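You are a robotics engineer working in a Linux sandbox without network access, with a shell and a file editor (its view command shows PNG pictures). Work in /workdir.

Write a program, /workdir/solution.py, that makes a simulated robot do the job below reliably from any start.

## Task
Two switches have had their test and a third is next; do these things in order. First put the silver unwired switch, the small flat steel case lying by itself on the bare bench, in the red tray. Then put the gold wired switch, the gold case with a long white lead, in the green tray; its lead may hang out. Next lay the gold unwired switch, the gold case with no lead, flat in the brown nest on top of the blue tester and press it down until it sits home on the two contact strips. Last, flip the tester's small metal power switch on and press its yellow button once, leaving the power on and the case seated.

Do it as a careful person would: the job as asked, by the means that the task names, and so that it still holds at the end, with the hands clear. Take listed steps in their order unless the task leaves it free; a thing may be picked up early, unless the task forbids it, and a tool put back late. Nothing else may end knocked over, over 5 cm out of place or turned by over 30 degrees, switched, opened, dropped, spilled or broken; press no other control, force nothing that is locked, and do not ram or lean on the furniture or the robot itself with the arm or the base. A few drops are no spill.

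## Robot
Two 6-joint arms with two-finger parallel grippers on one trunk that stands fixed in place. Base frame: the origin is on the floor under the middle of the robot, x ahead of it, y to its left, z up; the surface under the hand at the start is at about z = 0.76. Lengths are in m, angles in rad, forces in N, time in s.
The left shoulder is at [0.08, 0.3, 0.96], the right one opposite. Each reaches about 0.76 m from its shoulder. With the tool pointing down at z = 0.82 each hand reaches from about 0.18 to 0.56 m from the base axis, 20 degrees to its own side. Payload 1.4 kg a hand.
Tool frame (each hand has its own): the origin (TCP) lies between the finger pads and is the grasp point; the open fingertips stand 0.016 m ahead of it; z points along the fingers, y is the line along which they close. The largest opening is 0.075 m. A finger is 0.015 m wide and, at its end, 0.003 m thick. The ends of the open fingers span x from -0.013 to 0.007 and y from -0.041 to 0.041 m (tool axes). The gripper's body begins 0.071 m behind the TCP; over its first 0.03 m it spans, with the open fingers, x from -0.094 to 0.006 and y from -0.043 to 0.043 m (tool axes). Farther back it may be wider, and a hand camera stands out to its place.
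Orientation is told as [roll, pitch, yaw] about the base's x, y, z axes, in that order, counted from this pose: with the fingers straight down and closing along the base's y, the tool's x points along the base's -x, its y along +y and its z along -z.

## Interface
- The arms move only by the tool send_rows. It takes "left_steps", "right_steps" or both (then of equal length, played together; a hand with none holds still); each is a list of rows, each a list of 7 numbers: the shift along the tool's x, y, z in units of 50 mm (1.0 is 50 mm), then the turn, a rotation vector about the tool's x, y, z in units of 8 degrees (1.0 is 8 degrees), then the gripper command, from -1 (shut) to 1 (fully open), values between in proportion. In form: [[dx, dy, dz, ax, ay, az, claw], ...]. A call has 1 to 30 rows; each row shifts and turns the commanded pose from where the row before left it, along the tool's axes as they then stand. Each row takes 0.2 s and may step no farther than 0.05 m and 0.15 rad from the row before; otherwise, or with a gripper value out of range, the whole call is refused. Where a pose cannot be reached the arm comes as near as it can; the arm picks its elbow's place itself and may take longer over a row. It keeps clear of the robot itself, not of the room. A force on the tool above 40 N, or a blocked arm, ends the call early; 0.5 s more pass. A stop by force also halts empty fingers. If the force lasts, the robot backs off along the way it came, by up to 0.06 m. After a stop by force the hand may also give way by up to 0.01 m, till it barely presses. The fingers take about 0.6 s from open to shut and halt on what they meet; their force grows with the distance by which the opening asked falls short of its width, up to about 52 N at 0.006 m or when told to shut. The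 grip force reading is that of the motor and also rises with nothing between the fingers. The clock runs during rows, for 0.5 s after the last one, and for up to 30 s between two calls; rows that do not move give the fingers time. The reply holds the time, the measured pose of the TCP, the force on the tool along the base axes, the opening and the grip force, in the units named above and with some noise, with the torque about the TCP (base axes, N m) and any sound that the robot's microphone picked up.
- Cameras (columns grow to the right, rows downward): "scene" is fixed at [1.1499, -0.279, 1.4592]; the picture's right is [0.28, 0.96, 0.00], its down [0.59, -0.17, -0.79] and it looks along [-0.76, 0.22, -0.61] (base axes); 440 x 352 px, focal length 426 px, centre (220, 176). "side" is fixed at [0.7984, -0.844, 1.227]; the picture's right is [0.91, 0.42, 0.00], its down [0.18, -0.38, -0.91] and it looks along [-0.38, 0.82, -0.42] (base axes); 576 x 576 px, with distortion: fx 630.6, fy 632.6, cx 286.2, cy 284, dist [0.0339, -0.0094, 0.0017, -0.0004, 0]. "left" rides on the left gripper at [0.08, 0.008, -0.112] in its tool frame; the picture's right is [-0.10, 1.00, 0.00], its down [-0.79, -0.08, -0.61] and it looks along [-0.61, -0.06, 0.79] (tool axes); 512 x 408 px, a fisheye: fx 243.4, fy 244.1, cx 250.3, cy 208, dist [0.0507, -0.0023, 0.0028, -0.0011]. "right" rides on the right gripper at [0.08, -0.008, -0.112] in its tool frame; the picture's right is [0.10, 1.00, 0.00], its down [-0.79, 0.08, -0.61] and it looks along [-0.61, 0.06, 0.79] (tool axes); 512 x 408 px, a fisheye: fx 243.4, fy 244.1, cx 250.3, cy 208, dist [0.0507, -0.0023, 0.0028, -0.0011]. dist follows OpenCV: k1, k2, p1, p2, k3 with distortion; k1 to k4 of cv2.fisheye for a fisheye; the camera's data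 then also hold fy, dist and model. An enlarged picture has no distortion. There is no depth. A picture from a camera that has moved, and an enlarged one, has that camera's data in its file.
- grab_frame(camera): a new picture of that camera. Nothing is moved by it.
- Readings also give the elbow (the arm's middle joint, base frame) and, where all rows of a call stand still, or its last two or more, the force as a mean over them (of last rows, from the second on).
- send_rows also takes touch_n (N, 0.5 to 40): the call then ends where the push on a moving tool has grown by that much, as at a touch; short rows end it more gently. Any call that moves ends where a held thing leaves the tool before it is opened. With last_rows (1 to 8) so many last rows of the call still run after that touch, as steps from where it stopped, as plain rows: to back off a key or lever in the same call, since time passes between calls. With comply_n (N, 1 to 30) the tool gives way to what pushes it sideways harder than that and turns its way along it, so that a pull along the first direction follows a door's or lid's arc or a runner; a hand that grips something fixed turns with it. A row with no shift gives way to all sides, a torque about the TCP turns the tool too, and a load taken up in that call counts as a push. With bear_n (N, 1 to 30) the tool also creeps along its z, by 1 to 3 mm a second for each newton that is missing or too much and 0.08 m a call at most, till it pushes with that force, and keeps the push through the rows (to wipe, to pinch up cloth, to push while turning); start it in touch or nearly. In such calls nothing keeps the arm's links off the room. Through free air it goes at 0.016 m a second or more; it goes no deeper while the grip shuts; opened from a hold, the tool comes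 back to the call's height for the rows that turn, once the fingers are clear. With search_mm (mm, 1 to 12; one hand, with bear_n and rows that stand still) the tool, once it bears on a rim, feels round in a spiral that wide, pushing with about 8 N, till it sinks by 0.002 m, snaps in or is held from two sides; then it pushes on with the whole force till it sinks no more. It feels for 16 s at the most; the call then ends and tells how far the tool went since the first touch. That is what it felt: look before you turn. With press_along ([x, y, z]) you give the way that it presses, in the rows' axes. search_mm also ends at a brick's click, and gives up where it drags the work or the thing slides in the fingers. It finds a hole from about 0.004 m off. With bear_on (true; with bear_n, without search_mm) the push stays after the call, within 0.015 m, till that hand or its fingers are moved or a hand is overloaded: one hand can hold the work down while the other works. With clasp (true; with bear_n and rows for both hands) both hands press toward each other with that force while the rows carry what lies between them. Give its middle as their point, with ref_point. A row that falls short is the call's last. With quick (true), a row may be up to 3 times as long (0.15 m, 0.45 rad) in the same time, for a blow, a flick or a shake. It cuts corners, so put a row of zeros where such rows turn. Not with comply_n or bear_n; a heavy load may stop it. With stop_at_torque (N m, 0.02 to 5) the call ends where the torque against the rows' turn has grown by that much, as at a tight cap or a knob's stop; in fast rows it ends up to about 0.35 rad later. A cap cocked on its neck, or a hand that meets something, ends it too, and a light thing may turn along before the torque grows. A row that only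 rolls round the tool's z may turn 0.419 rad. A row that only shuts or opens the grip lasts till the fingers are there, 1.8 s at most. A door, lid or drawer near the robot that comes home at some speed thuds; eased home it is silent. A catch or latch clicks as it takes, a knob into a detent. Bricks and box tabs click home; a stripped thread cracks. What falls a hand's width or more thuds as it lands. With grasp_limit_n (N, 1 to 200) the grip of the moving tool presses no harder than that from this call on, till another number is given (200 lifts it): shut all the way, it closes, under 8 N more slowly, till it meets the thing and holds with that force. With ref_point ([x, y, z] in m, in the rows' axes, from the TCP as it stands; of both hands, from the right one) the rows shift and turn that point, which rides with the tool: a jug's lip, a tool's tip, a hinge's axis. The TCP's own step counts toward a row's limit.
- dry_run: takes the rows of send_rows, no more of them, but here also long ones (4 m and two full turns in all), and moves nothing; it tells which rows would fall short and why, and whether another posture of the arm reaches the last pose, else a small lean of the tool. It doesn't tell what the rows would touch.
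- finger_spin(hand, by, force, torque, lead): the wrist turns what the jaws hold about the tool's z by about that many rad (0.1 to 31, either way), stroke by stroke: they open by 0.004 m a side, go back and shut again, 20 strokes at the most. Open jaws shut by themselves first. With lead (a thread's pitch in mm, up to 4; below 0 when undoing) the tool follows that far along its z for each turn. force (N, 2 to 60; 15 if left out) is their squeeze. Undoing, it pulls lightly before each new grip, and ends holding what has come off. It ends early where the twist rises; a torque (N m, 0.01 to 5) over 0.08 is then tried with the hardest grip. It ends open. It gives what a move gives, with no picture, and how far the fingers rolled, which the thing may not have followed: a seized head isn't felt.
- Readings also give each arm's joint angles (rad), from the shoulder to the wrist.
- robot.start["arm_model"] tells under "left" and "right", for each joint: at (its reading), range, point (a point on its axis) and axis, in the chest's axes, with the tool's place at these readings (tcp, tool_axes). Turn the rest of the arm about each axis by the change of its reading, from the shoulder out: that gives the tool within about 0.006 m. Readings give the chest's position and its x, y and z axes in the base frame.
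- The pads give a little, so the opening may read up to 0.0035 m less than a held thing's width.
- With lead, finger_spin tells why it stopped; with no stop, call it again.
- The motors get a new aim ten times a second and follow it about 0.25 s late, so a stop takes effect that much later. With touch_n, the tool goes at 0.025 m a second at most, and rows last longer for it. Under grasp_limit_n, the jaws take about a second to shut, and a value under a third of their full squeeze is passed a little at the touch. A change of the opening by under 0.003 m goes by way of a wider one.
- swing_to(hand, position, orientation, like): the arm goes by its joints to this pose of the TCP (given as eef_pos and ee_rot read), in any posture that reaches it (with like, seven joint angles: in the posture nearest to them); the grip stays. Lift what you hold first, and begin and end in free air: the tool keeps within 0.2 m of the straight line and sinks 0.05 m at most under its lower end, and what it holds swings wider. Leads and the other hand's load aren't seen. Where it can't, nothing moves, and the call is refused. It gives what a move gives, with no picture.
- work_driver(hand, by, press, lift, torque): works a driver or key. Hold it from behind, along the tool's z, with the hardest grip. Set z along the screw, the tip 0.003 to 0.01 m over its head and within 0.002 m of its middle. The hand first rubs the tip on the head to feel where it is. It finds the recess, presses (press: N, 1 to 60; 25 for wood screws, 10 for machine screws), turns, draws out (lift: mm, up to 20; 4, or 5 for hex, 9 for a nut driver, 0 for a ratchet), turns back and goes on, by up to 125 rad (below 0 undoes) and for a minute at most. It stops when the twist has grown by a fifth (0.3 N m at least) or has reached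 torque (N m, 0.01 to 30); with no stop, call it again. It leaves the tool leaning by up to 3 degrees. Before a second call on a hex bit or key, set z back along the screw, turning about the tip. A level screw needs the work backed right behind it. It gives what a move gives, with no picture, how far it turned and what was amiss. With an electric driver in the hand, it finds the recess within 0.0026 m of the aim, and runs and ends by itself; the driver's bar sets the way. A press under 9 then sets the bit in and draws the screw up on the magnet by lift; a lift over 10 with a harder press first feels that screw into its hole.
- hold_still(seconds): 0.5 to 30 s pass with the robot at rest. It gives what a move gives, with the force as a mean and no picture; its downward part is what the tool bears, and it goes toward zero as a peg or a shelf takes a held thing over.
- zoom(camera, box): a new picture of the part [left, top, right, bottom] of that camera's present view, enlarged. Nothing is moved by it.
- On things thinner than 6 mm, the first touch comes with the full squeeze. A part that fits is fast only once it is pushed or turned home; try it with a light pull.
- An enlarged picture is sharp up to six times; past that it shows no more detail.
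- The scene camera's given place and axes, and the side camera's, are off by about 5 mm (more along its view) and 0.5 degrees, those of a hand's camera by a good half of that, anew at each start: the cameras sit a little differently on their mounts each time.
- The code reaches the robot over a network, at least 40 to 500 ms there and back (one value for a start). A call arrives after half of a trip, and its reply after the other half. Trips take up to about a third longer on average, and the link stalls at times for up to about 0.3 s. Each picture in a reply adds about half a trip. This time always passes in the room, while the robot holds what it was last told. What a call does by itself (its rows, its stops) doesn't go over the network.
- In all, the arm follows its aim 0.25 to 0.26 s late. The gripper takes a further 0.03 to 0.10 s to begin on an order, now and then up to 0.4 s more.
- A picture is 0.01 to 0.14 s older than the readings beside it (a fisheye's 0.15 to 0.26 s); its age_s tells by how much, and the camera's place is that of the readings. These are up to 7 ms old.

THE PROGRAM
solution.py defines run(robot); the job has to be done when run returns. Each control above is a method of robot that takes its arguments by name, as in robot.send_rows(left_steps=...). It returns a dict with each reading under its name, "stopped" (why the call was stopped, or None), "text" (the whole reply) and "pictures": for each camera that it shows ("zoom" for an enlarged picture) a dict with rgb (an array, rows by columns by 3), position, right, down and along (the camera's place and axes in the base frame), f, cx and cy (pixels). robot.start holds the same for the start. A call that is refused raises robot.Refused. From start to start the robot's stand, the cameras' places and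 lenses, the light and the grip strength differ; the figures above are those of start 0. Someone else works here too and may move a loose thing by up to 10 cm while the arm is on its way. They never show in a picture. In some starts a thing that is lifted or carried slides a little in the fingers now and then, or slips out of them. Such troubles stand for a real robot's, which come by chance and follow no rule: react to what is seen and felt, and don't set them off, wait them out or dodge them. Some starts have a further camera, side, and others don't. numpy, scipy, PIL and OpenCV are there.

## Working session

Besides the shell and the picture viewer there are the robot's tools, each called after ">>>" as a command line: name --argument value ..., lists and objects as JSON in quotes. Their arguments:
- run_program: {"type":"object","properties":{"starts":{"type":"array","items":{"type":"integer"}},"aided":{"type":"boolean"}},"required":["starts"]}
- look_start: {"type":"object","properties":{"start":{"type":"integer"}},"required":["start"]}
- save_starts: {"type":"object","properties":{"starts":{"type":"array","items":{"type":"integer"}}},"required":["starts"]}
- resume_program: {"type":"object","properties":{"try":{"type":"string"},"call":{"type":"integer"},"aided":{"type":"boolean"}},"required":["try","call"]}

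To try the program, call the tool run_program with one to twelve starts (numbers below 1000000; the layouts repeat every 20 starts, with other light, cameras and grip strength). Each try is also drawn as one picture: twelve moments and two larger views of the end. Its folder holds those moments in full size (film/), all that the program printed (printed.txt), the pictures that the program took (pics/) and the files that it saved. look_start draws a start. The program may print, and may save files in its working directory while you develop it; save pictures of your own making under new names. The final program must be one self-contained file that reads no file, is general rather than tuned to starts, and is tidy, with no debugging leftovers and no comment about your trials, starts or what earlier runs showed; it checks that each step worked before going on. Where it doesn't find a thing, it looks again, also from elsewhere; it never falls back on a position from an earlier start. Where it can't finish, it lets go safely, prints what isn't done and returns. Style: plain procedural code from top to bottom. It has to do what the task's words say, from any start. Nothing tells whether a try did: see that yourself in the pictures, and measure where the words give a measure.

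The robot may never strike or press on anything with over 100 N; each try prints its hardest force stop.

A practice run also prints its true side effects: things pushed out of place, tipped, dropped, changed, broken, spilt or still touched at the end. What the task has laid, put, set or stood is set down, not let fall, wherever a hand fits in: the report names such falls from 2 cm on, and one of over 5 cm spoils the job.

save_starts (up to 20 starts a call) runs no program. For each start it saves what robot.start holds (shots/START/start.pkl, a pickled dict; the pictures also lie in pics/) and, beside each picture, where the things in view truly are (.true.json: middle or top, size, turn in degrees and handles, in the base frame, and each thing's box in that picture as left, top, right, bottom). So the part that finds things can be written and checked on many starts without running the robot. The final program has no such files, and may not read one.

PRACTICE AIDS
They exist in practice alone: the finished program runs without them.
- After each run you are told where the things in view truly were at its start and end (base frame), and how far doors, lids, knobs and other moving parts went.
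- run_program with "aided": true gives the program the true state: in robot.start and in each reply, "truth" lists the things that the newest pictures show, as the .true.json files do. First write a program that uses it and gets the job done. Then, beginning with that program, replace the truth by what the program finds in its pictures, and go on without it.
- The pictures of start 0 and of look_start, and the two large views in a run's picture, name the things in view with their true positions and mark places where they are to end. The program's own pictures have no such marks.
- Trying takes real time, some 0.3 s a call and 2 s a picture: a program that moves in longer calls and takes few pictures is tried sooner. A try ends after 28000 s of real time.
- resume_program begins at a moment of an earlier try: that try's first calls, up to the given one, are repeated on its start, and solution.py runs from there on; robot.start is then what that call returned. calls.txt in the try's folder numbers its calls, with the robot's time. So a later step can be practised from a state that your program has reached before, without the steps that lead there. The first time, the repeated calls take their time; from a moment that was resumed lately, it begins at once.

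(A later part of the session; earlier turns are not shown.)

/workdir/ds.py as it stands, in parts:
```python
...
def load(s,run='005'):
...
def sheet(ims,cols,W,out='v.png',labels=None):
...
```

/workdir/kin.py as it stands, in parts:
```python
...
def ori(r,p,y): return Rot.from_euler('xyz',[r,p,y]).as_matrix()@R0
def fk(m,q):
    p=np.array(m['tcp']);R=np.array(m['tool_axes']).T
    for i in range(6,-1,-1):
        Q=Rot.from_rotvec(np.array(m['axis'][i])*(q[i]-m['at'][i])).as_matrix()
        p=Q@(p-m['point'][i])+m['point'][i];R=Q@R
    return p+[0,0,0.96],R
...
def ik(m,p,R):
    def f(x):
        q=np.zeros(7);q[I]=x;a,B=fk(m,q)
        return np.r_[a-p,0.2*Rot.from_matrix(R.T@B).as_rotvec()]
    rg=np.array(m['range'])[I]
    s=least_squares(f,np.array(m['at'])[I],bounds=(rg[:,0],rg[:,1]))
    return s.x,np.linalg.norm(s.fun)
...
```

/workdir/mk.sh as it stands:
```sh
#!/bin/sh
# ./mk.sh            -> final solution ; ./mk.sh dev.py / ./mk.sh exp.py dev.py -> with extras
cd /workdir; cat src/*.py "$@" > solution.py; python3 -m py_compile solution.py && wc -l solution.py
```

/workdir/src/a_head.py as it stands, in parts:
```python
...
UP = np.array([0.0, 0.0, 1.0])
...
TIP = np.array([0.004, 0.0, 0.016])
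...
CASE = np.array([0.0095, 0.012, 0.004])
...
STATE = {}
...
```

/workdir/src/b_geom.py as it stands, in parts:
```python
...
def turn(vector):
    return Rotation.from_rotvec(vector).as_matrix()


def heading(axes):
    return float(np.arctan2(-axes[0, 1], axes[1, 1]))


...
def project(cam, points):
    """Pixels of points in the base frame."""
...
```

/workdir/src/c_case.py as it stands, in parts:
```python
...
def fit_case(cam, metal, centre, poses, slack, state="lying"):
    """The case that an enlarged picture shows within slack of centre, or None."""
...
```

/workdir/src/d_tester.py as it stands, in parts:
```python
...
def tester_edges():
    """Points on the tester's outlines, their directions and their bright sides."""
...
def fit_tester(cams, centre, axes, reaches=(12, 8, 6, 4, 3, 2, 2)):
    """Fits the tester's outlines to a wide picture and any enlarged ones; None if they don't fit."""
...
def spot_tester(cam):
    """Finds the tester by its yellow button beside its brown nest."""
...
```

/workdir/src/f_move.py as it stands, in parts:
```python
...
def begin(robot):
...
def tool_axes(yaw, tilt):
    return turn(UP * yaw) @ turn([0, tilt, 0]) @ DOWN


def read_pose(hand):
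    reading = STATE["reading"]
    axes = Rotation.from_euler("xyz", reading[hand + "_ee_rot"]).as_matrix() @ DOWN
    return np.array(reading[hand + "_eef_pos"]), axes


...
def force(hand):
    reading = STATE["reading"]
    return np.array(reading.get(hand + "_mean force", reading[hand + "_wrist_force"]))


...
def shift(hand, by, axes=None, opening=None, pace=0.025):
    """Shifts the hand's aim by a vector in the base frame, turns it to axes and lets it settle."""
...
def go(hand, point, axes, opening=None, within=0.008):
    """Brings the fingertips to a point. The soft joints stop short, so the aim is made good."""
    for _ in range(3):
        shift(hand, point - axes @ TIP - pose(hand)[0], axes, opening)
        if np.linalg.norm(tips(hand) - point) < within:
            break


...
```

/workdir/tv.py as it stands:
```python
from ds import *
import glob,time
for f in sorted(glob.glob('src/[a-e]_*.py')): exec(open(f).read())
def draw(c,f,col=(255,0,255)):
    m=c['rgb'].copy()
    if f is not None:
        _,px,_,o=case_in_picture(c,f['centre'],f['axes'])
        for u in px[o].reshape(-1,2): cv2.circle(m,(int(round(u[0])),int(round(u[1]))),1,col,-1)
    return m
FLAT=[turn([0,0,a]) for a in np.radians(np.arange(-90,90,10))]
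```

```bash
cd /workdir; wc -l src/*; sed -n 1,100p runs/006_start1/dev.txt | cut -c1-170
```

```text
   55 src/a_head.py
   85 src/b_geom.py
  132 src/c_case.py
   82 src/d_tester.py
   94 src/e_bench.py
  176 src/f_move.py
   82 src/g_pick.py
   93 src/i_nest.py
  799 total
> find_tester
  1 l t=2.1 p=[465.6 250.6 939.4] r=[  0.1 -21.5  -0.4] F=[-0.1  0.4 -2.2] w=75.1 
  2 grab_frame #0 unw[550, -130, 764] y-90 t0 wir[570, -240, 764] y-90 t0 unw[510, 330, 764] y-90 t0 switch=-18.0 button=-0.0
= spot_tester <[657.4 315.1 831.6] [ 5.8  0.2 -7.1] support=0.62>
= take_as_level <[657.1 303.9 825.1] [ 0.   0.  -7.1] support=0.62>
= find_tester <[657.1 303.9 825.1] [ 0.   0.  -7.1] support=0.62>
> find_case left gold False
  3 l t=4.3 p=[468.9 249.7 946.7] r=[  6.  -23.2  -1.9] F=[ 0.7  0.4 -1.8] w=75.1 
  4 grab_frame #1 unw[550, -130, 764] y-90 t0 wir[570, -240, 764] y-90 t0 unw[510, 330, 764] y-90 t0 switch=-18.0 button=-0.0
  5 zoom #2 unw[550, -130, 764] y-90 t0 wir[570, -240, 764] y-90 t0 unw[510, 330, 764] y-90 t0 switch=-18.0 button=-0.0
= fit_case <[516.7 324.5 761.8] [-1.7 -0.9 -8.2] support=0.97 match=0.87>
= has_lead False
= find_case <[516.7 324.5 761.8] [-1.7 -0.9 -8.2] support=0.97 match=0.87>
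> pick left gold <[516.7 324.5 761.8] [-1.7 -0.9 -8.2] support=0.97 match=0.87> [-0.6600]
  6 l t=8.4 p=[513.6 323.4 854.3] r=[  8.  -39.3 -11.6] F=[-0.7 -0.4  1.8] w=50.3 
  7 l t=9.8 p=[511.1 324.4 843.6] r=[  7.  -38.1 -11. ] F=[-1.  -0.4  2. ] w=50.3 
  8 zoom #3 unw[550, -130, 764] y-90 t0 wir[570, -240, 764] y-90 t0 unw[510, 330, 764] y-90 t0 switch=-18.0 button=-0.0
= fit_case <[506.7 333.2 760.7] [ 1.2  2.8 -7.4] support=0.93 match=0.91>
= take_as_level <[510.7 331.3 760.4] [ 0.   0.  -7.4] support=0.93 match=0.91>
  9 l t=12.1 p=[503.3 332.6 815.4] r=[  7.2 -34.6 -10.5] F=[-0.5 -1.   2. ] w=50.3 
  10 zoom #4 unw[550, -130, 764] y-90 t0 wir[570, -240, 764] y-90 t0 unw[510, 330, 764] y-90 t0 switch=-18.0 button=-0.0
= fit_case <[509.7 330.1 759.4] [ 0.3 -0.9 -6.5] support=0.98 match=0.90>
= take_as_level <[508.8 329.9 759.3] [ 0.  -0.  -6.5] support=0.98 match=0.90>
  11 l t=14.1 p=[502.6 334.8 805.7] r=[  8.9 -35.9 -10. ] F=[-0.   0.9  2.4] w=50.3 
  12 l t=15.5 p=[501.9 330.1 786.6] r=[  8.9 -35.8 -10. ] F=[-0.5  0.6  2.5] w=50.3 
> lower_onto left [508.8 329.9 755.3]
  13 l t=16.9 p=[502.3 330.3 782.9] r=[  8.9 -35.9 -10. ] F=[-0.9  0.2  2.7] w=50.3 
  14 l t=18.3 p=[503.1 330.2 779.3] r=[  8.9 -35.9 -10. ] F=[0.1 0.7 2.4] w=50.3 
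  15 l t=19.6 p=[501.5 330.3 775.4] r=[  8.9 -35.9 -10. ] F=[0.3 0.1 2.7] w=50.3 
  16 l t=21.0 p=[501.5 330.4 773.9] r=[  9.  -36.1 -10. ] F=[-1.   0.1  5.7] w=50.3 
  17 l t=22.4 p=[501.5 330.5 773.7] r=[  9.  -36.1 -10. ] F=[-3.5 -0.5  7.4] w=50.3 
  18 l t=23.8 p=[501.6 330.2 774. ] r=[  9.  -36.1 -10. ] F=[-1.5 -0.   3.4] w=50.3 
  19 zoom #5 unw[550, -130, 764] y-90 t0 wir[570, -240, 764] y-90 t0 unw[510, 330, 764] y-90 t0 switch=-18.0 button=-0.0
= fit_case <[509.3 327.3 759.9] [ 0.6  1.9 -6.8] support=0.92 match=0.85>
  20 l t=27.3 p=[501.9 330.5 774.1] r=[  9.1 -36.1 -10. ] F=[-1.6  0.   2.7] w=23.2 
  21 l t=28.7 p=[501.9 330.5 774.1] r=[  9.1 -36.1 -10. ] F=[-1.6  0.2  2.7] w=23.2 
= pick <[509.3 327.3 759.9] [ 0.6  1.9 -6.8] support=0.92 match=0.85>
> lay_in_nest <[657.1 303.9 825.1] [ 0.   0.  -7.1] support=0.62>
  22 l t=31.8 p=[497.5 330.4 860.4] r=[  8.6 -34.3  -9.7] F=[-1.4  0.5 -2.5] w=22.7 
  23 l t=33.2 p=[497.5 330.1 872.1] r=[  8.6 -34.2  -9.7] F=[-0.1  0.5 -3. ] w=22.7 
  24 l t=35.8 p=[655.2 305.6 891. ] r=[  8.9 -37.1 -10.9] F=[-10.6   0.4  -1.3] w=22.7 
  25 l t=37.1 p=[650.5 305.3 877.8] r=[  8.7 -36.  -10.8] F=[-0.8  0.4  1.1] w=22.7 
> see_tester <[657.1 303.9 825.1] [ 0.   0.  -7.1] support=0.62>
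  26 grab_frame #6 unw[550, -130, 764] y-90 t0 wir[570, -240, 764] y-90 t0 unw[657, 308, 865] y-91 t2 switch=-18.0 button=-0.0
= spot_tester <[650.9 328.6 827.2] [ 0.4 -0.1 -6.8] support=0.91>
= see_tester <[650.9 328.6 827.2] [ 0.4 -0.1 -6.8] support=0.91>
= take_as_level <[650.8 328.3 827.1] [ 0.  -0.  -6.8] support=0.91>
> see_held <[650.8 328.3 827.1] [ 0.  -0.  -6.8] support=0.91>
  27 zoom #7 unw[550, -130, 764] y-90 t0 wir[570, -240, 764] y-90 t0 unw[657, 308, 865] y-91 t2 switch=-18.0 button=-0.0
= fit_case <[660.  303.1 861.6] [-0.3  2.4 -6.9] support=0.99 match=0.85>
> see_tester <[650.8 328.3 827.1] [ 0.  -0.  -6.8] support=0.91> cam
  28 grab_frame #8 unw[550, -130, 764] y-90 t0 wir[570, -240, 764] y-90 t0 unw[657, 307, 865] y-91 t2 switch=-18.0 button=-0.0
= see_tester <[650.9 328.3 827.2] [ 0.1 -0.2 -6.5] support=0.81>
= see_held [<[660.  303.1 861.6] [-0.3  2.4 -6.9] support=0.99 match=0.85> <[650.9 328.3 827.2] [ 0.1 -0.2 -6.5] support=0.81>]
  29 l t=40.7 p=[637.5 327.5 867.4] r=[  8.3 -34.1 -10.4] F=[ 6.8 -0.4 -0.4] w=22.7 
  30 l t=42.1 p=[640.7 328.9 880.9] r=[  8.8 -35.4 -10.5] F=[ 2.8 -0.4 -2. ] w=22.7 
  31 l t=43.5 p=[644.2 332.5 878.2] r=[  9.1 -36.5 -10.5] F=[ 7.  -0.7  1.1] w=22.7 
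  32 l t=44.9 p=[641.6 331.9 871.1] r=[  9.  -36.1 -10.4] F=[ 8.  -0.1  0.4] w=22.7 
  33 l t=46.3 p=[642.4 330.9 869.9] r=[  9.  -36.4 -10.6] F=[ 4.5 -0.   0.1] w=22.7 
  34 l t=47.6 p=[640.6 330.6 863.5] r=[  9.  -36.2 -10.5] F=[7.7 0.4 0.5] w=22.7 
> see_held <[650.9 328.3 827.2] [ 0.1 -0.2 -6.5] support=0.81>
  35 zoom #9 unw[550, -130, 764] y-90 t0 wir[570, -240, 764] y-90 t0 unw[648, 331, 850] y-90 t2 switch=-18.0 button=-0.0
= fit_case <[650.1 328.6 847.3] [ 0.   1.9 -6.6] support=1.00 match=0.87>
> see_tester <[650.9 328.3 827.2] [ 0.1 -0.2 -6.5] support=0.81> cam
  36 grab_frame #10 unw[550, -130, 764] y-90 t0 wir[570, -240, 764] y-90 t0 unw[647, 331, 850] y-90 t2 switch=-18.0 button=-0.0
= see_tester <[647.7 329.5 827.5] [ 0.1 -0.2 -6.6] support=0.71>
= see_held [<[650.1 328.6 847.3] [ 0.   1.9 -6.6] support=1.00 match=0.87> <[647.7 329.5 827.5] [ 0.1 -0.2 -6.6] support=0.71>]
  37 l t=50.2 p=[637.9 330.9 857.2] r=[  8.9 -35.9 -10.5] F=[ 8.3 -0.3 -0.6] w=22.7 
  38 l t=51.6 p=[639.8 331.  857.7] r=[  9.  -36.4 -10.5] F=[ 4.7 -0.2  0.6] w=22.7 
  39 l t=53.0 p=[638.9 331.2 854.3] r=[  9.  -36.4 -10.5] F=[4.5 0.2 0.6] w=22.7 
> see_held <[647.7 329.5 827.5] [ 0.1 -0.2 -6.6] support=0.71>
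  40 zoom #11 unw[550, -130, 764] y-90 t0 wir[570, -240, 764] y-90 t0 unw[646, 331, 841] y-90 t2 switch=-18.0 button=-0.0
= fit_case <[643.6 329.8 840.6] [-0.4 -6.7 -6.6] support=1.00 match=0.88>
> see_tester <[647.7 329.5 827.5] [ 0.1 -0.2 -6.6] support=0.71> cam
  41 grab_frame #12 unw[550, -130, 764] y-90 t0 wir[570, -240, 764] y-90 t0 unw[646, 331, 841] y-90 t2 switch=-18.0 button=-0.0
= see_tester <[647.9 329.8 827.2] [ 0.2 -0.1 -6.5] support=0.67>
= see_held [<[643.6 329.8 840.6] [-0.4 -6.7 -6.6] support=1.00 match=0.88> <[647.9 329.8 827.2] [ 0.2 -0.1 -6.5] support=0.67>]
  42 l t=55.8 p=[636.4 331.4 865.3] r=[  8.8 -35.5 -10.4] F=[ 0.6 -0.2 -3.1] w=22.7 
  43 l t=57.1 p=[636.6 330.4 880.6] r=[  8.9 -35.8 -10.5] F=[ 0.7  0.3 -2.4] w=22.7 
> see_held <[647.9 329.8 827.2] [ 0.2 -0.1 -6.5] support=0.67>
  44 zoom #13 unw[550, -130, 764] y-90 t0 wir[570, -240, 764] y-90 t0 unw[643, 331, 867] y-90 t2 switch=-18.0 button=-0.0
= fit_case <[645.9 328.3 864.1] [-0.   2.4 -6.6] support=1.00 match=0.85>
> see_tester <[647.9 329.8 827.2] [ 0.2 -0.1 -6.5] support=0.67> cam
  45 grab_frame #14 unw[550, -130, 764] y-90 t0 wir[570, -240, 764] y-90 t0 unw[644, 331, 867] y-90 t2 switch=-18.0 button=-0.0
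= see_tester <[647.6 328.9 827.9] [ 0.1 -0.1 -6.7] support=0.73>
= see_held [<[645.9 328.3 864.1] [-0.   2.4 -6.6] support=1.00 match=0.85> <[647.6 328.9 827.9] [ 0.1 -0.1 -6.7] support=0.73>]
  46 l t=59.7 p=[638.3 331.1 886.7] r=[  8.9 -36.1 -10.5] F=[-0.7 -0.3 -2.3] w=22.7 
  47 l t=61.2 p=[639.9 331.4 883.4] r=[  9.1 -36.6 -10.6] F=[5.4 0.2 1.3] w=22.7 
  48 l t=62.6 p=[636.9 331.3 876.3] r=[  9.  -36.1 -10.5] F=[5.6 0.3 0.3] w=22.7 
  49 l t=64.0 p=[639.  330.8 877.3] r=[  9.1 -36.7 -10.6] F=[2.  0.  1.3] w=22.7 
  50 l t=65.4 p=[639.3 331.3 874.3] r=[  9.2 -36.9 -10.6] F=[5.4 0.1 1.4] w=22.7 
  51 l t=66.8 p=[636.6 330.9 867. ] r=[  9.1 -36.6 -10.6] F=[5.6 0.4 0.7] w=22.7 
  52 l t=68.2 p=[637.5 330.9 867.4] r=[  9.1 -36.8 -10.6] F=[-2.8 -0.2  0.8] w=22.7 
  53 l t=69.6 p=[640.  330.8 867.7] r=[  9.3 -37.3 -10.7] F=[-1.2 -0.1  1.2] w=22.7 
  54 l t=71.0 p=[639.2 330.8 862.8] r=[  9.3 -37.4 -10.7] F=[-0.5 -0.1  1.6] w=22.7 
> see_held <[647.6 328.9 827.9] [ 0.1 -0.1 -6.7] support=0.73>
  55 zoom #15 unw[550, -130, 764] y-90 t0 wir[570, -240, 764] y-90 t0 unw[647, 332, 851] y-90 t1 switch=-18.0 button=-0.0
= fit_case <[649.  328.7 846.7] [ 0.1  0.6 -6.7] support=1.00 match=0.87>
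> see_tester <[647.6 328.9 827.9] [ 0.1 -0.1 -6.7] support=0.73> cam
  56 grab_frame #16 unw[550, -130, 764] y-90 t0 wir[570, -240, 764] y-90 t0 unw[647, 332, 851] y-90 t1 switch=-18.0 button=-0.0
```

```bash
cd /workdir; cat >> tv.py <<'E'
def pics(run,s): return pickle.load(open(f'runs/{run}_start{s}/pics.pkl','rb'))
def rvd(A): return np.degrees(Rotation.from_matrix(A).as_rotvec()).round(1)
def true(p,name,y0=-9,y1=.46):
    c=[t for t in p['truth'] if t['name']==name and y0<t.get('centre',t.get('top'))[1]<y1]
    return c[0] if c else None
def drawT(m,c,T):
    for u in project(c,tester_edges()[0]@T['axes'].T+T['centre']):
        if abs(u).max()<2000: cv2.circle(m,(int(round(u[0])),int(round(u[1]))),1,(0,0,255),-1)
    return m
E
cat > t7.py <<'E'
from tv import *
ims=[]
for s in (1,2):
  P=pics('006',s); T=None
  for i in range(5,len(P)-1):
    z,r=P[i]['cam'],P[i+1]['cam']
    if z.get('model')=='fisheye' or r.get('model')!='fisheye': continue
    T=spot_tester(r) or T
    if T is None: continue
    p,R=P[i]['pose']; tc=true(P[i+1],'unwired switch',.1); N=np.array(true(P[i+1],'tester nest')['top']); d=np.array(tc['centre'])-N
    if d[2]<-.02: continue
    A=fit_tester([r],T['centre'],T['axes']); B=fit_tester([r,z],T['centre'],T['axes'])
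    sq=turn(UP*heading(R)); f=fit_case(z,'gold',p+R@TIP+CASE[2]*UP,[sq@turn([0,t,0]) for t in(-.15,0,.15)],.01,'held')
    o=lambda T:((T['axes'].T@(T['centre']-p)+d)*1000).round(1)
    print(s,i,(d*1000).round(),'raw',o(A),rvd(A['axes']),'both',o(B),rvd(B['axes']),'held',f and (1000*B['axes'].T@(f['centre']-p)).round(1),f and rvd(B['axes'].T@f['axes']),tc['tilt'])
    if i in(9,11,15) and s==1 or (s==2 and len(ims)<6): ims.append(drawT(draw(z,f),z,B))
sheet(ims,3,600)
E
python3 t7.py; grep -n "fit_case\|= pick" runs/006_start2/dev.txt | head -6
```

```text
1 5 [  7. -24.  35.] raw [155.5  -7.6  87.9] [ 0.4 -0.1 -6.8] both [155.5  -7.6  87.9] [ 0.4 -0.1 -6.8] held [  7.2  -2.  -13.7] [0.1 2.4 0.3] 2
1 7 [  7. -25.  35.] raw [  4.6  -2.  -15.8] [-0.  -0.  -6.8] both [  4.6  -2.2 -15.6] [ 0.1 -0.2 -6.5] held [  9.7  -1.1 -16.3] [-0.5  2.5 -0.4] 2
1 9 [-3. -1. 20.] raw [  4.4  -1.6 -16.4] [ 0.  -0.  -6.6] both [  4.1  -1.4 -16. ] [ 0.1 -0.2 -6.6] held [  9.6  -0.9 -16.2] [-0.2  2.1 -0. ] 2
1 11 [-4. -1. 11.] raw [  5.2  -1.7 -16.5] [ 0.1 -0.1 -6.5] both [  5.1  -1.5 -16.1] [ 0.2 -0.1 -6.5] held [  4.8  -0.9 -13.7] [-0.2 -6.6 -0.1] 2
1 13 [-6. -1. 37.] raw [  5.5  -1.4 -16.3] [-0.1  0.  -6.7] both [  5.1  -1.3 -15.8] [ 0.1 -0.1 -6.7] held [  9.5  -1.  -16.5] [-0.2  2.5  0. ] 2
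1 15 [-3.  0. 21.] raw [  5.8  -0.8 -15.8] [ 0.1  0.1 -6.6] both [  5.6  -0.7 -15.2] [ 0.2 -0.  -6.6] held [ 10.   -1.1 -16.1] [-0.2  0.6 -0.1] 1
1 17 [-4.  0. 12.] raw [  5.9  -0.7 -15.5] [ 0.2  0.  -6.5] both [  5.7  -0.5 -15.1] [ 0.2 -0.  -6.5] held [  4.9  -0.8 -14.2] [-0.2  0.8 -0.2] 0
1 19 [-9. -1. 31.] raw [  5.2  -1.5 -16. ] [-0.1 -0.  -6.6] both [  4.8  -1.4 -15.6] [ 0.  -0.2 -6.6] held [  9.4  -1.  -16.5] [-0.2  2.8  0. ] 3
1 21 [-5.  0. 21.] raw [  5.2  -1.3 -16.3] [ 0.2  0.1 -6.6] both [  5.   -1.2 -15.7] [ 0.3 -0.  -6.6] held [ 10.2  -1.2 -16.1] [-0.2  0.5 -0.1] 1
1 23 [-6.  0. 11.] raw [  6.1  -1.2 -16.4] [ 0.3  0.  -6.5] both [  6.   -1.1 -16.1] [ 0.3 -0.  -6.5] held [  9.1  -0.9 -15.5] [-0.2  1.9 -0.1] 0
1 25 [-10.   0.  33.] raw [  5.5  -1.1 -16.1] [ 0.   0.  -6.6] both [  5.1  -1.  -15.7] [ 0.1 -0.1 -6.5] held [  9.7  -1.1 -16.2] [-0.1  2.2 -0.2] 2
1 27 [-5.  0. 23.] raw [  4.7  -1.3 -16.5] [-0.   0.2 -6.6] both [  4.4  -1.1 -16.1] [ 0.1  0.  -6.6] held [  9.5  -1.  -16.3] [-0.1  1.6 -0.3] 2
1 29 [-6.  0. 13.] raw [  4.3  -1.3 -16.3] [-0.   0.1 -6.6] both [  4.2  -1.1 -16. ] [ 0.1  0.  -6.6] held [  4.4  -0.8 -14.9] [-0.2  0.6 -0.4] 2
1 31 [-10.   0.  28.] raw [  3.9  -0.9 -16.4] [-0.2 -0.1 -6.7] both [  3.6  -0.8 -16. ] [-0.2 -0.1 -6.7] held [  9.2  -0.9 -17. ] [-0.1  3.8 -0.2] 4
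1 33 [-6.  0. 22.] raw [  5.2  -1.3 -15.6] [ 0.  -0.  -6.6] both [  5.   -1.1 -15.2] [ 0.1 -0.  -6.6] held [  9.6  -1.1 -16. ] [-0.   1.7 -0.4] 2
1 35 [-5.  0. 11.] raw [  5.7  -1.3 -15.9] [ 0.2  0.1 -6.6] both [  5.6  -1.1 -15.6] [ 0.3  0.  -6.6] held [  5.   -1.  -14.3] [-0.1  3.5 -0.4] 1
2 5 [-2.  0. 49.] raw [144.7   3.4 105.3] [-0.  -0.4 -0.7] both [144.7   3.4 105.3] [-0.  -0.4 -0.7] held [ 7.  -0.1 -8.6] [-0.2  2.   0. ] 0
2 7 [-2.  0. 49.] raw [  4.    1.3 -10.1] [-0.  -0.  -0.8] both [ 3.7  1.4 -9.4] [ 0.2 -0.1 -0.7] held [  8.2   1.8 -10.5] [ 0.3 -0.4 -0.5] 0
2 9 [-5.  0. 22.] raw [  3.8   2.  -10.3] [ 0.   0.1 -0.6] both [ 3.7  2.3 -9.8] [ 0.2 -0.1 -0.7] held [  8.2   2.  -10.8] [ 0.1 -0.5 -0. ] 0
2 11 [-5.  0. 10.] raw [  3.3   2.1 -10.4] [ 0.1 -0.  -0.6] both [  3.2   2.3 -10. ] [ 0.2 -0.  -0.7] held [ 3.7  1.9 -9. ] [ 0.1  1.  -0.1] 0
2 13 [-9. -1. 38.] raw [  3.5   1.2 -11. ] [ 0.  -0.1 -0.7] both [  3.2   1.4 -10.6] [ 0.1 -0.2 -0.7] held [  7.6   1.8 -10.8] [ 0.1  1.3 -0.1] 1
2 15 [-4. -1. 23.] raw [  3.9   1.5 -10.3] [ 0.1  0.1 -0.6] both [ 3.8  1.6 -9.8] [ 0.2 -0.1 -0.7] held [  8.    2.1 -10.4] [ 0.2 -2.1 -0.1] 2
2 17 [-5. -1. 11.] raw [  3.5   1.3 -10.5] [ 0.1 -0.  -0.5] both [  3.3   1.5 -10.1] [ 0.2 -0.1 -0.6] held [ 3.4  1.9 -9. ] [-0.1 -3.2  0. ] 2
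2 19 [-9. -1. 38.] raw [  2.9   1.3 -10.5] [-0.  -0.  -0.6] both [  2.6   1.5 -10. ] [ 0.1 -0.2 -0.6] held [  7.7   1.7 -10.5] [ 0.1 -0.4 -0.2] 0
2 21 [-5. -1. 23.] raw [  3.4   1.1 -10.8] [ 0.   0.  -0.6] both [  3.3   1.2 -10.2] [ 0.2 -0.1 -0.6] held [  8.3   1.8 -10.2] [ 0.1 -2.1 -0.1] 2
2 23 [-5.  0. 11.] raw [  3.7   1.9 -10.8] [ 0.1 -0.  -0.5] both [  3.7   2.1 -10.4] [ 0.2 -0.1 -0.6] held [ 7.6  1.9 -9.9] [ 0.1 -0.4 -0.1] 2
2 25 [1. 0. 4.] raw [  4.    1.6 -10.8] [ 0.1 -0.  -0.4] both [  3.7   1.8 -10.3] [ 0.2  0.1 -0.5] held [  9.4   1.7 -10.2] [ 0.1 -4.  -0.1] 3
2 27 [-10.  -1.  36.] raw [  3.    1.2 -10.4] [ 0.  -0.1 -0.5] both [  2.7   1.4 -10. ] [ 0.1 -0.2 -0.5] held [  7.7   1.8 -10.5] [ 0.  -0.3 -0.1] 0
2 29 [-5.  0. 23.] raw [  3.5   1.7 -10.7] [ 0.   0.  -0.5] both [  3.4   1.8 -10.2] [ 0.2 -0.1 -0.6] held [  8.4   1.7 -10.3] [ 0.2 -2.1 -0.4] 2
2 31 [-5.  0. 12.] raw [  3.7   1.4 -10.2] [ 0.1 -0.1 -0.4] both [ 3.5  1.6 -9.8] [ 0.2 -0.1 -0.5] held [-4.2  2.8 -5.4] [-0.2 -8.6 -0.2] 2
2 33 [-9.  0. 40.] raw [  4.    1.9 -10.4] [-0.  -0.1 -0.5] both [  3.8   2.  -10. ] [ 0.1 -0.2 -0.6] held [  8.1   1.9 -10.4] [ 0.1 -0.4 -0.3] 0
2 35 [-4.  0. 22.] raw [  4.    1.5 -10.2] [-0.   0.  -0.6] both [ 3.8  1.7 -9.7] [ 0.1 -0.1 -0.6] held [  8.4   1.8 -10.7] [-0.  -2.2 -0.3] 1
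2 37 [-5.  0. 10.] raw [  4.    1.5 -10.9] [ 0.1 -0.  -0.5] both [  3.8   1.7 -10.5] [ 0.1 -0.  -0.6] held [  7.7   2.  -10.2] [-0.5 -0.7 -0. ] 1
11:= fit_case <[460.4 333.8 764.1] [-0.3 -1.  -0.9] support=0.93 match=0.84>
17:= fit_case <[459.1 331.9 761.7] [-0.3  0.2 -0.6] support=1.00 match=0.90>
21:= fit_case <[459.4 332.  761.4] [ 0.1 -0.6 -0.7] support=0.94 match=0.91>
35:= fit_case <[459.7 332.  761. ] [-0.2  1.2 -0.6] support=0.86 match=0.88>
38:= pick <[459.7 332.  761. ] [-0.2  1.2 -0.6] support=0.86 match=0.88>
50:= fit_case <[599.9 334.3 875.8] [ 0.4 -0.5 -1.2] support=0.98 match=0.87>
```

View /workdir/v.png

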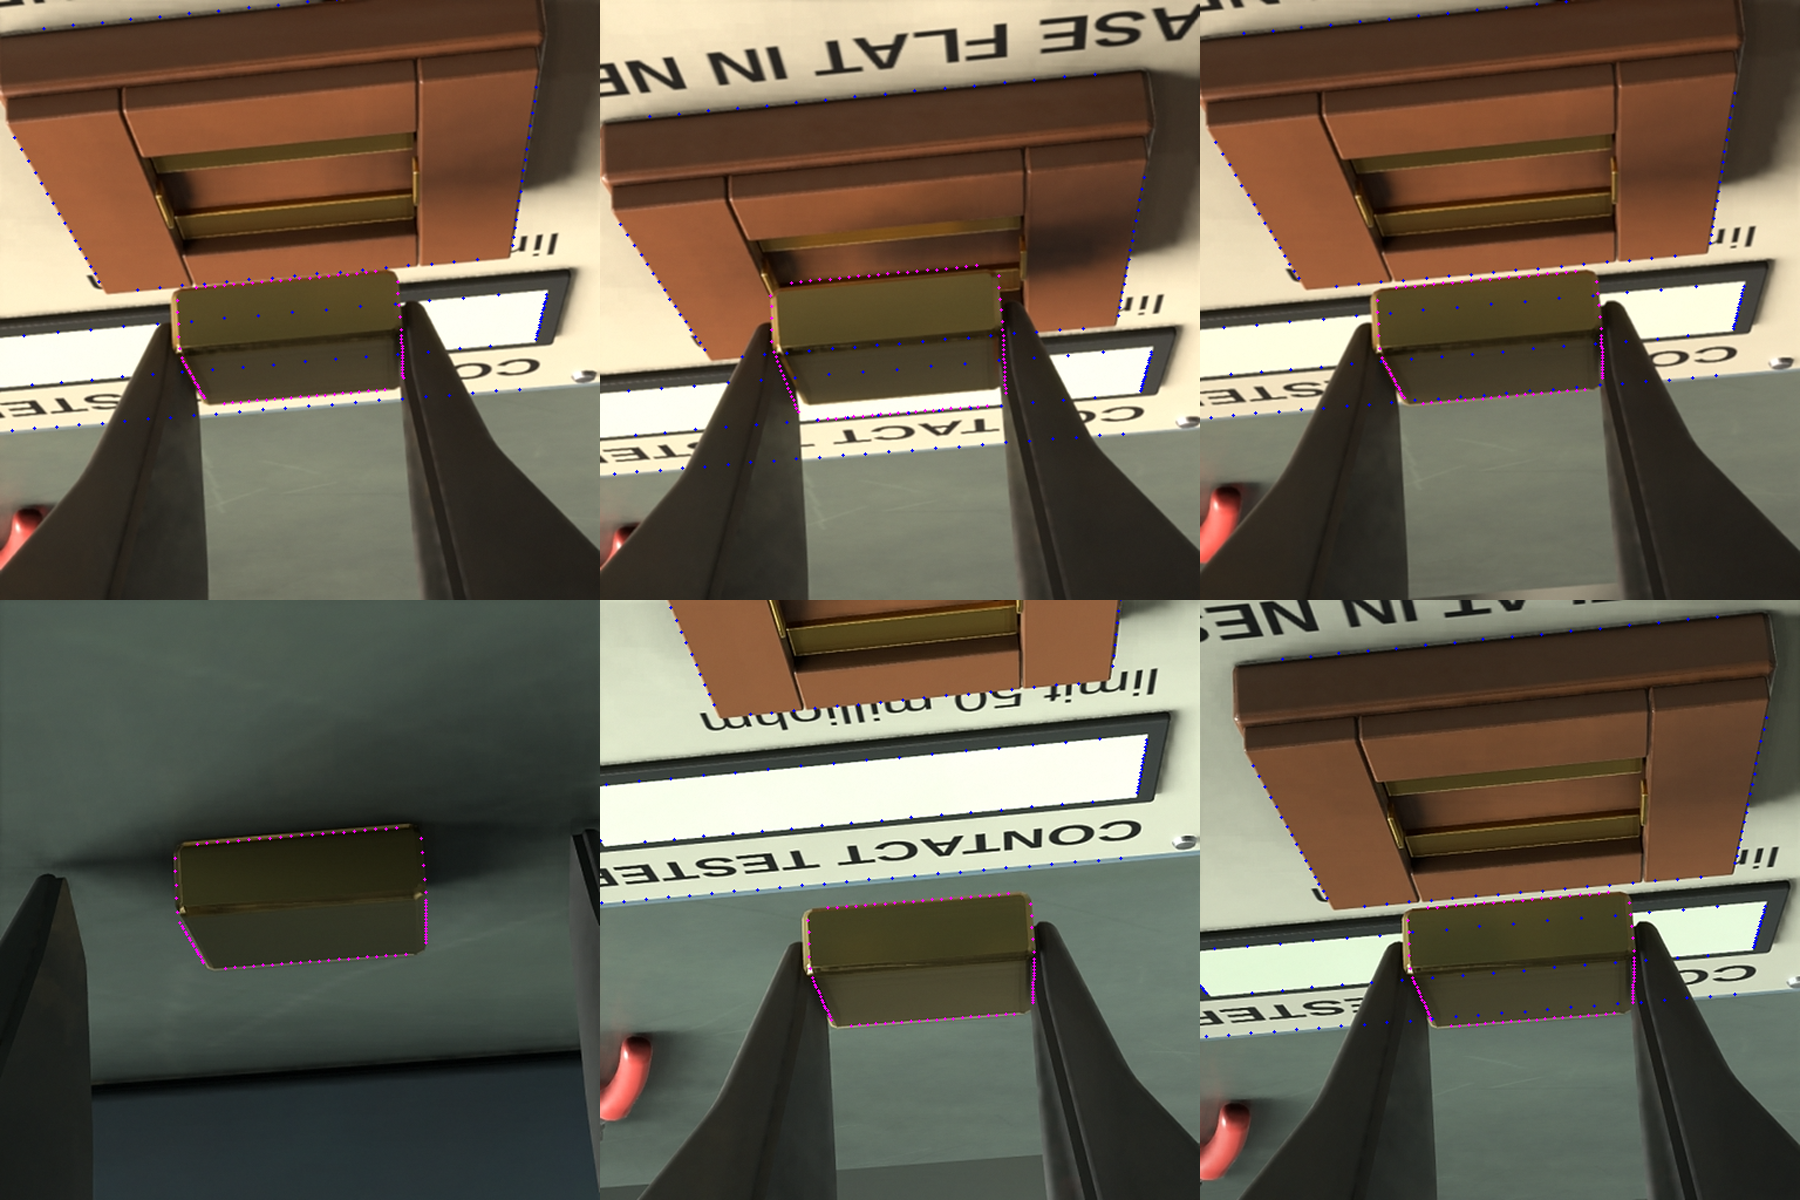

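```bash
cd /workdir; cat > exp2.py <<'E'
import pickle
def run(robot):
    begin(robot); L=[]
    for h,P,t in (("left",[.645,.3,.90],-.66),("right",[.52,-.2,.86],-.5)):
        go(h,np.array(P),tool_axes(0,t))
        seq=[(0,0,.02)]+[(0,0,-.005)]*8+[(0,0,.005)]*8+[(-.002,0,0)]*5+[(.002,0,0)]*5+[(0,.002,0)]*4+[(0,-.002,0)]*4
        for d in seq:
            shift(h,np.array(d,float)); L.append((h,d,{k:v for k,v in STATE['reading'].items() if k!='text'}))
    pickle.dump((robot.start['arm_model'],L),open('j.pkl','wb'))
E
./mk.sh exp2.py
```

```text
808 solution.py
```

>>> run_program --starts '[1,4]'

```text
start 1: the program ran to its end; ended at 103 s after 72 calls; force stops 0; side effects: none; picture: runs/007_start1/film.png
truly, at the start (base frame, m): unwired switch middle [0.55, -0.13, 0.764], turned -90.0 degrees; red parts tray top [0.43, -0.05, 0.763], turned -90.0 degrees; wired switch middle [0.57, -0.24, 0.764], turned -90.0 degrees; green parts tray top [0.43, -0.3, 0.763], turned -90.0 degrees; unwired switch middle [0.51, 0.33, 0.764], turned -90.0 degrees; tester nest top [0.65, 0.332, 0.83], turned -90.0 degrees; tester power switch middle [0.643, 0.207, 0.839], turned to -18.0 degrees (shut -18.0, open 18.0); test button middle [0.647, 0.26, 0.827], slid to -0.0 (shut 0.0, open 0.004); parts tray middle [0.43, -0.3, 0.78], turned -90.0 degrees; parts tray middle [0.43, -0.05, 0.78], turned -90.0 degrees; cooling fan switch middle [0.66, -0.086, 0.852], turned to -18.0 degrees (shut -18.0, open 18.0); switch lead middle [0.699, -0.141, 0.812]; wired switch middle [0.464, 0.649, 0.843], turned -47.0 degrees; heat dial middle [0.664, -0.031, 0.845], turned to 0.0 degrees (shut 0.0, open 180.0); switch bunch middle [0.623, 0.63, 0.789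], turned -90.0 degrees; switch bunch middle [0.686, 0.582, 0.805], turned -90.0 degrees
truly, at the end (base frame, m): unwired switch middle [0.55, -0.13, 0.764], turned -90.0 degrees; red parts tray top [0.43, -0.05, 0.763], turned -90.0 degrees; wired switch middle [0.57, -0.24, 0.764], turned -90.0 degrees; green parts tray top [0.43, -0.3, 0.763], turned -90.0 degrees; unwired switch middle [0.51, 0.33, 0.764], turned -90.0 degrees; tester nest top [0.65, 0.332, 0.83], turned -90.0 degrees; tester power switch middle [0.643, 0.207, 0.839], turned to -18.0 degrees (shut -18.0, open 18.0); test button middle [0.647, 0.26, 0.827], slid to -0.0 (shut 0.0, open 0.004); parts tray middle [0.43, -0.3, 0.78], turned -90.0 degrees; cooling fan switch middle [0.66, -0.086, 0.852], turned to -18.0 degrees (shut -18.0, open 18.0); switch lead middle [0.699, -0.141, 0.812]; parts tray middle [0.43, -0.05, 0.78], turned -90.0 degrees; heat dial middle [0.664, -0.031, 0.845], turned to 0.0 degrees (shut 0.0, open 180.0); switch bunch middle [0.686, 0.582, 0.805], turned -90.0 degrees; switch bunch middle [0.829, 0.535, 0.782], turned -90.0 degrees; switch bunch middle [0.623, 0.63, 0.789], turned -90.0 degrees
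truly, parts that move: tester power switch turns from -18 (shut) to 18 (open) degrees: -18 at the start, -18 to -18 on the way, -18 at the end; test button slides from 0 (shut) to 4 (open) mm: -0 at the start, -0 to -0 on the way, -0 at the end; cooling fan switch turns from -18 (shut) to 18 (open) degrees: -18 at the start, -18 to -18 on the way, -18 at the end; heat dial turns from 0 (shut) to 180 (open) degrees: 0 at the start, 0 to 0 on the way, 0 at the end

start 4: the program ran to its end; ended at 90 s after 72 calls; force stops 0; side effects: none; picture: runs/007_start4/film.png
truly, at the start (base frame, m): unwired switch middle [0.55, -0.13, 0.764], turned -90.0 degrees; red parts tray top [0.43, -0.05, 0.763], turned -90.0 degrees; wired switch middle [0.57, -0.24, 0.764], turned -90.0 degrees; green parts tray top [0.43, -0.3, 0.763], turned -90.0 degrees; unwired switch middle [0.51, 0.33, 0.764], turned -90.0 degrees; tester nest top [0.65, 0.332, 0.83], turned -90.0 degrees; tester power switch middle [0.643, 0.207, 0.839], turned to -18.0 degrees (shut -18.0, open 18.0); test button middle [0.647, 0.26, 0.827], slid to -0.0 (shut 0.0, open 0.004); parts tray middle [0.43, -0.3, 0.78], turned -90.0 degrees; parts tray middle [0.43, -0.05, 0.78], turned -90.0 degrees; cooling fan switch middle [0.66, -0.086, 0.852], turned to -18.0 degrees (shut -18.0, open 18.0); switch lead middle [0.699, -0.141, 0.812]; wired switch middle [0.464, 0.649, 0.843], turned -47.0 degrees; heat dial middle [0.664, -0.031, 0.845], turned to 0.0 degrees (shut 0.0, open 180.0); switch bunch middle [0.623, 0.63, 0.789], turned -90.0 degrees; switch bunch middle [0.686, 0.582, 0.805], turned -90.0 degrees
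truly, at the end (base frame, m): unwired switch middle [0.55, -0.13, 0.764], turned -90.0 degrees; red parts tray top [0.43, -0.05, 0.763], turned -90.0 degrees; wired switch middle [0.57, -0.24, 0.764], turned -90.0 degrees; green parts tray top [0.43, -0.3, 0.763], turned -90.0 degrees; unwired switch middle [0.51, 0.33, 0.764], turned -90.0 degrees; tester nest top [0.65, 0.332, 0.83], turned -90.0 degrees; tester power switch middle [0.643, 0.207, 0.839], turned to -18.0 degrees (shut -18.0, open 18.0); test button middle [0.647, 0.26, 0.827], slid to -0.0 (shut 0.0, open 0.004); parts tray middle [0.43, -0.3, 0.78], turned -90.0 degrees; cooling fan switch middle [0.66, -0.086, 0.852], turned to -18.0 degrees (shut -18.0, open 18.0); parts tray middle [0.43, -0.05, 0.78], turned -90.0 degrees; switch lead middle [0.699, -0.141, 0.812]; heat dial middle [0.664, -0.031, 0.845], turned to 0.0 degrees (shut 0.0, open 180.0); switch bunch middle [0.686, 0.582, 0.805], turned -90.0 degrees; switch bunch middle [0.829, 0.535, 0.782], turned -90.0 degrees; switch bunch middle [0.623, 0.63, 0.789], turned -90.0 degrees
truly, parts that move: tester power switch turns from -18 (shut) to 18 (open) degrees: -18 at the start, -18 to -18 on the way, -18 at the end; test button slides from 0 (shut) to 4 (open) mm: -0 at the start, -0 to -0 on the way, -0 at the end; cooling fan switch turns from -18 (shut) to 18 (open) degrees: -18 at the start, -18 to -18 on the way, -18 at the end; heat dial turns from 0 (shut) to 180 (open) degrees: 0 at the start, 0 to 0 on the way, 0 at the end
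```

```bash
cd /workdir; cat > t8.py <<'E'
from kin import *
import matplotlib; matplotlib.use('Agg'); import matplotlib.pyplot as plt
np.set_printoptions(precision=1,suppress=True,linewidth=200)
def jac(m,q):
    p,R=fk(m,q); J=[]
    for i in I:
        d=q.copy(); d[i]+=1e-5; a,B=fk(m,d); J.append(np.r_[a-p,Rot.from_matrix(B@R.T).as_rotvec()]/1e-5)
    return np.array(J).T
fig,ax=plt.subplots(4,3,figsize=(17,13))
for a,(s,h) in zip(ax,((1,'left'),(4,'left'),(1,'right'),(4,'right'))):
    M,L=pickle.load(open(f'runs/007_start{s}/j.pkl','rb')); L=[l for l in L if l[0]==h]; m=M[h]
    P=np.array([r[h+'_eef_pos'] for _,_,r in L]); Q=np.array([r[h+'_joint angles'] for _,_,r in L]); C=np.cumsum([d for _,d,_ in L],0); C=C-C[0]+P[0]
    R=ori(*L[0][2][h+'_ee_rot']); p0,R0_=fk(m,Q[0])
    QC=np.array([ik(m,c-P[0]+p0,R0_)[0] for c in C])
    tau=np.array([jac(m,q).T@np.r_[r[h+'_mean force'],r[h+'_torque']] for q,(_,_,r) in zip(Q,L)])
    a[0].plot((P-C)*1000,'.-');a[0].legend('xyz');a[0].grid();a[0].set_title(f'{s} {h} measured - commanded mm')
    a[1].plot((Q[:,I]-QC)*1000,'.-');a[1].legend(I);a[1].grid();a[1].set_title('joint lag mrad')
    a[2].plot(tau,'.-');a[2].grid();a[2].set_title('tau')
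    if s==1: print(Q[0],'\n',np.linalg.inv(jac(m,Q[0]))[:,:3].T,'\n',jac(m,Q[0])[:3]*1000)
plt.tight_layout();plt.savefig('v.png',dpi=90)
E
python3 t8.py
```

```text
Traceback (most recent call last):
  File "/workdir/t8.py", line 2, in <module>
    import matplotlib; matplotlib.use('Agg'); import matplotlib.pyplot as plt
    ^^^^^^^^^^^^^^^^^
ModuleNotFoundError: No module named 'matplotlib'
```

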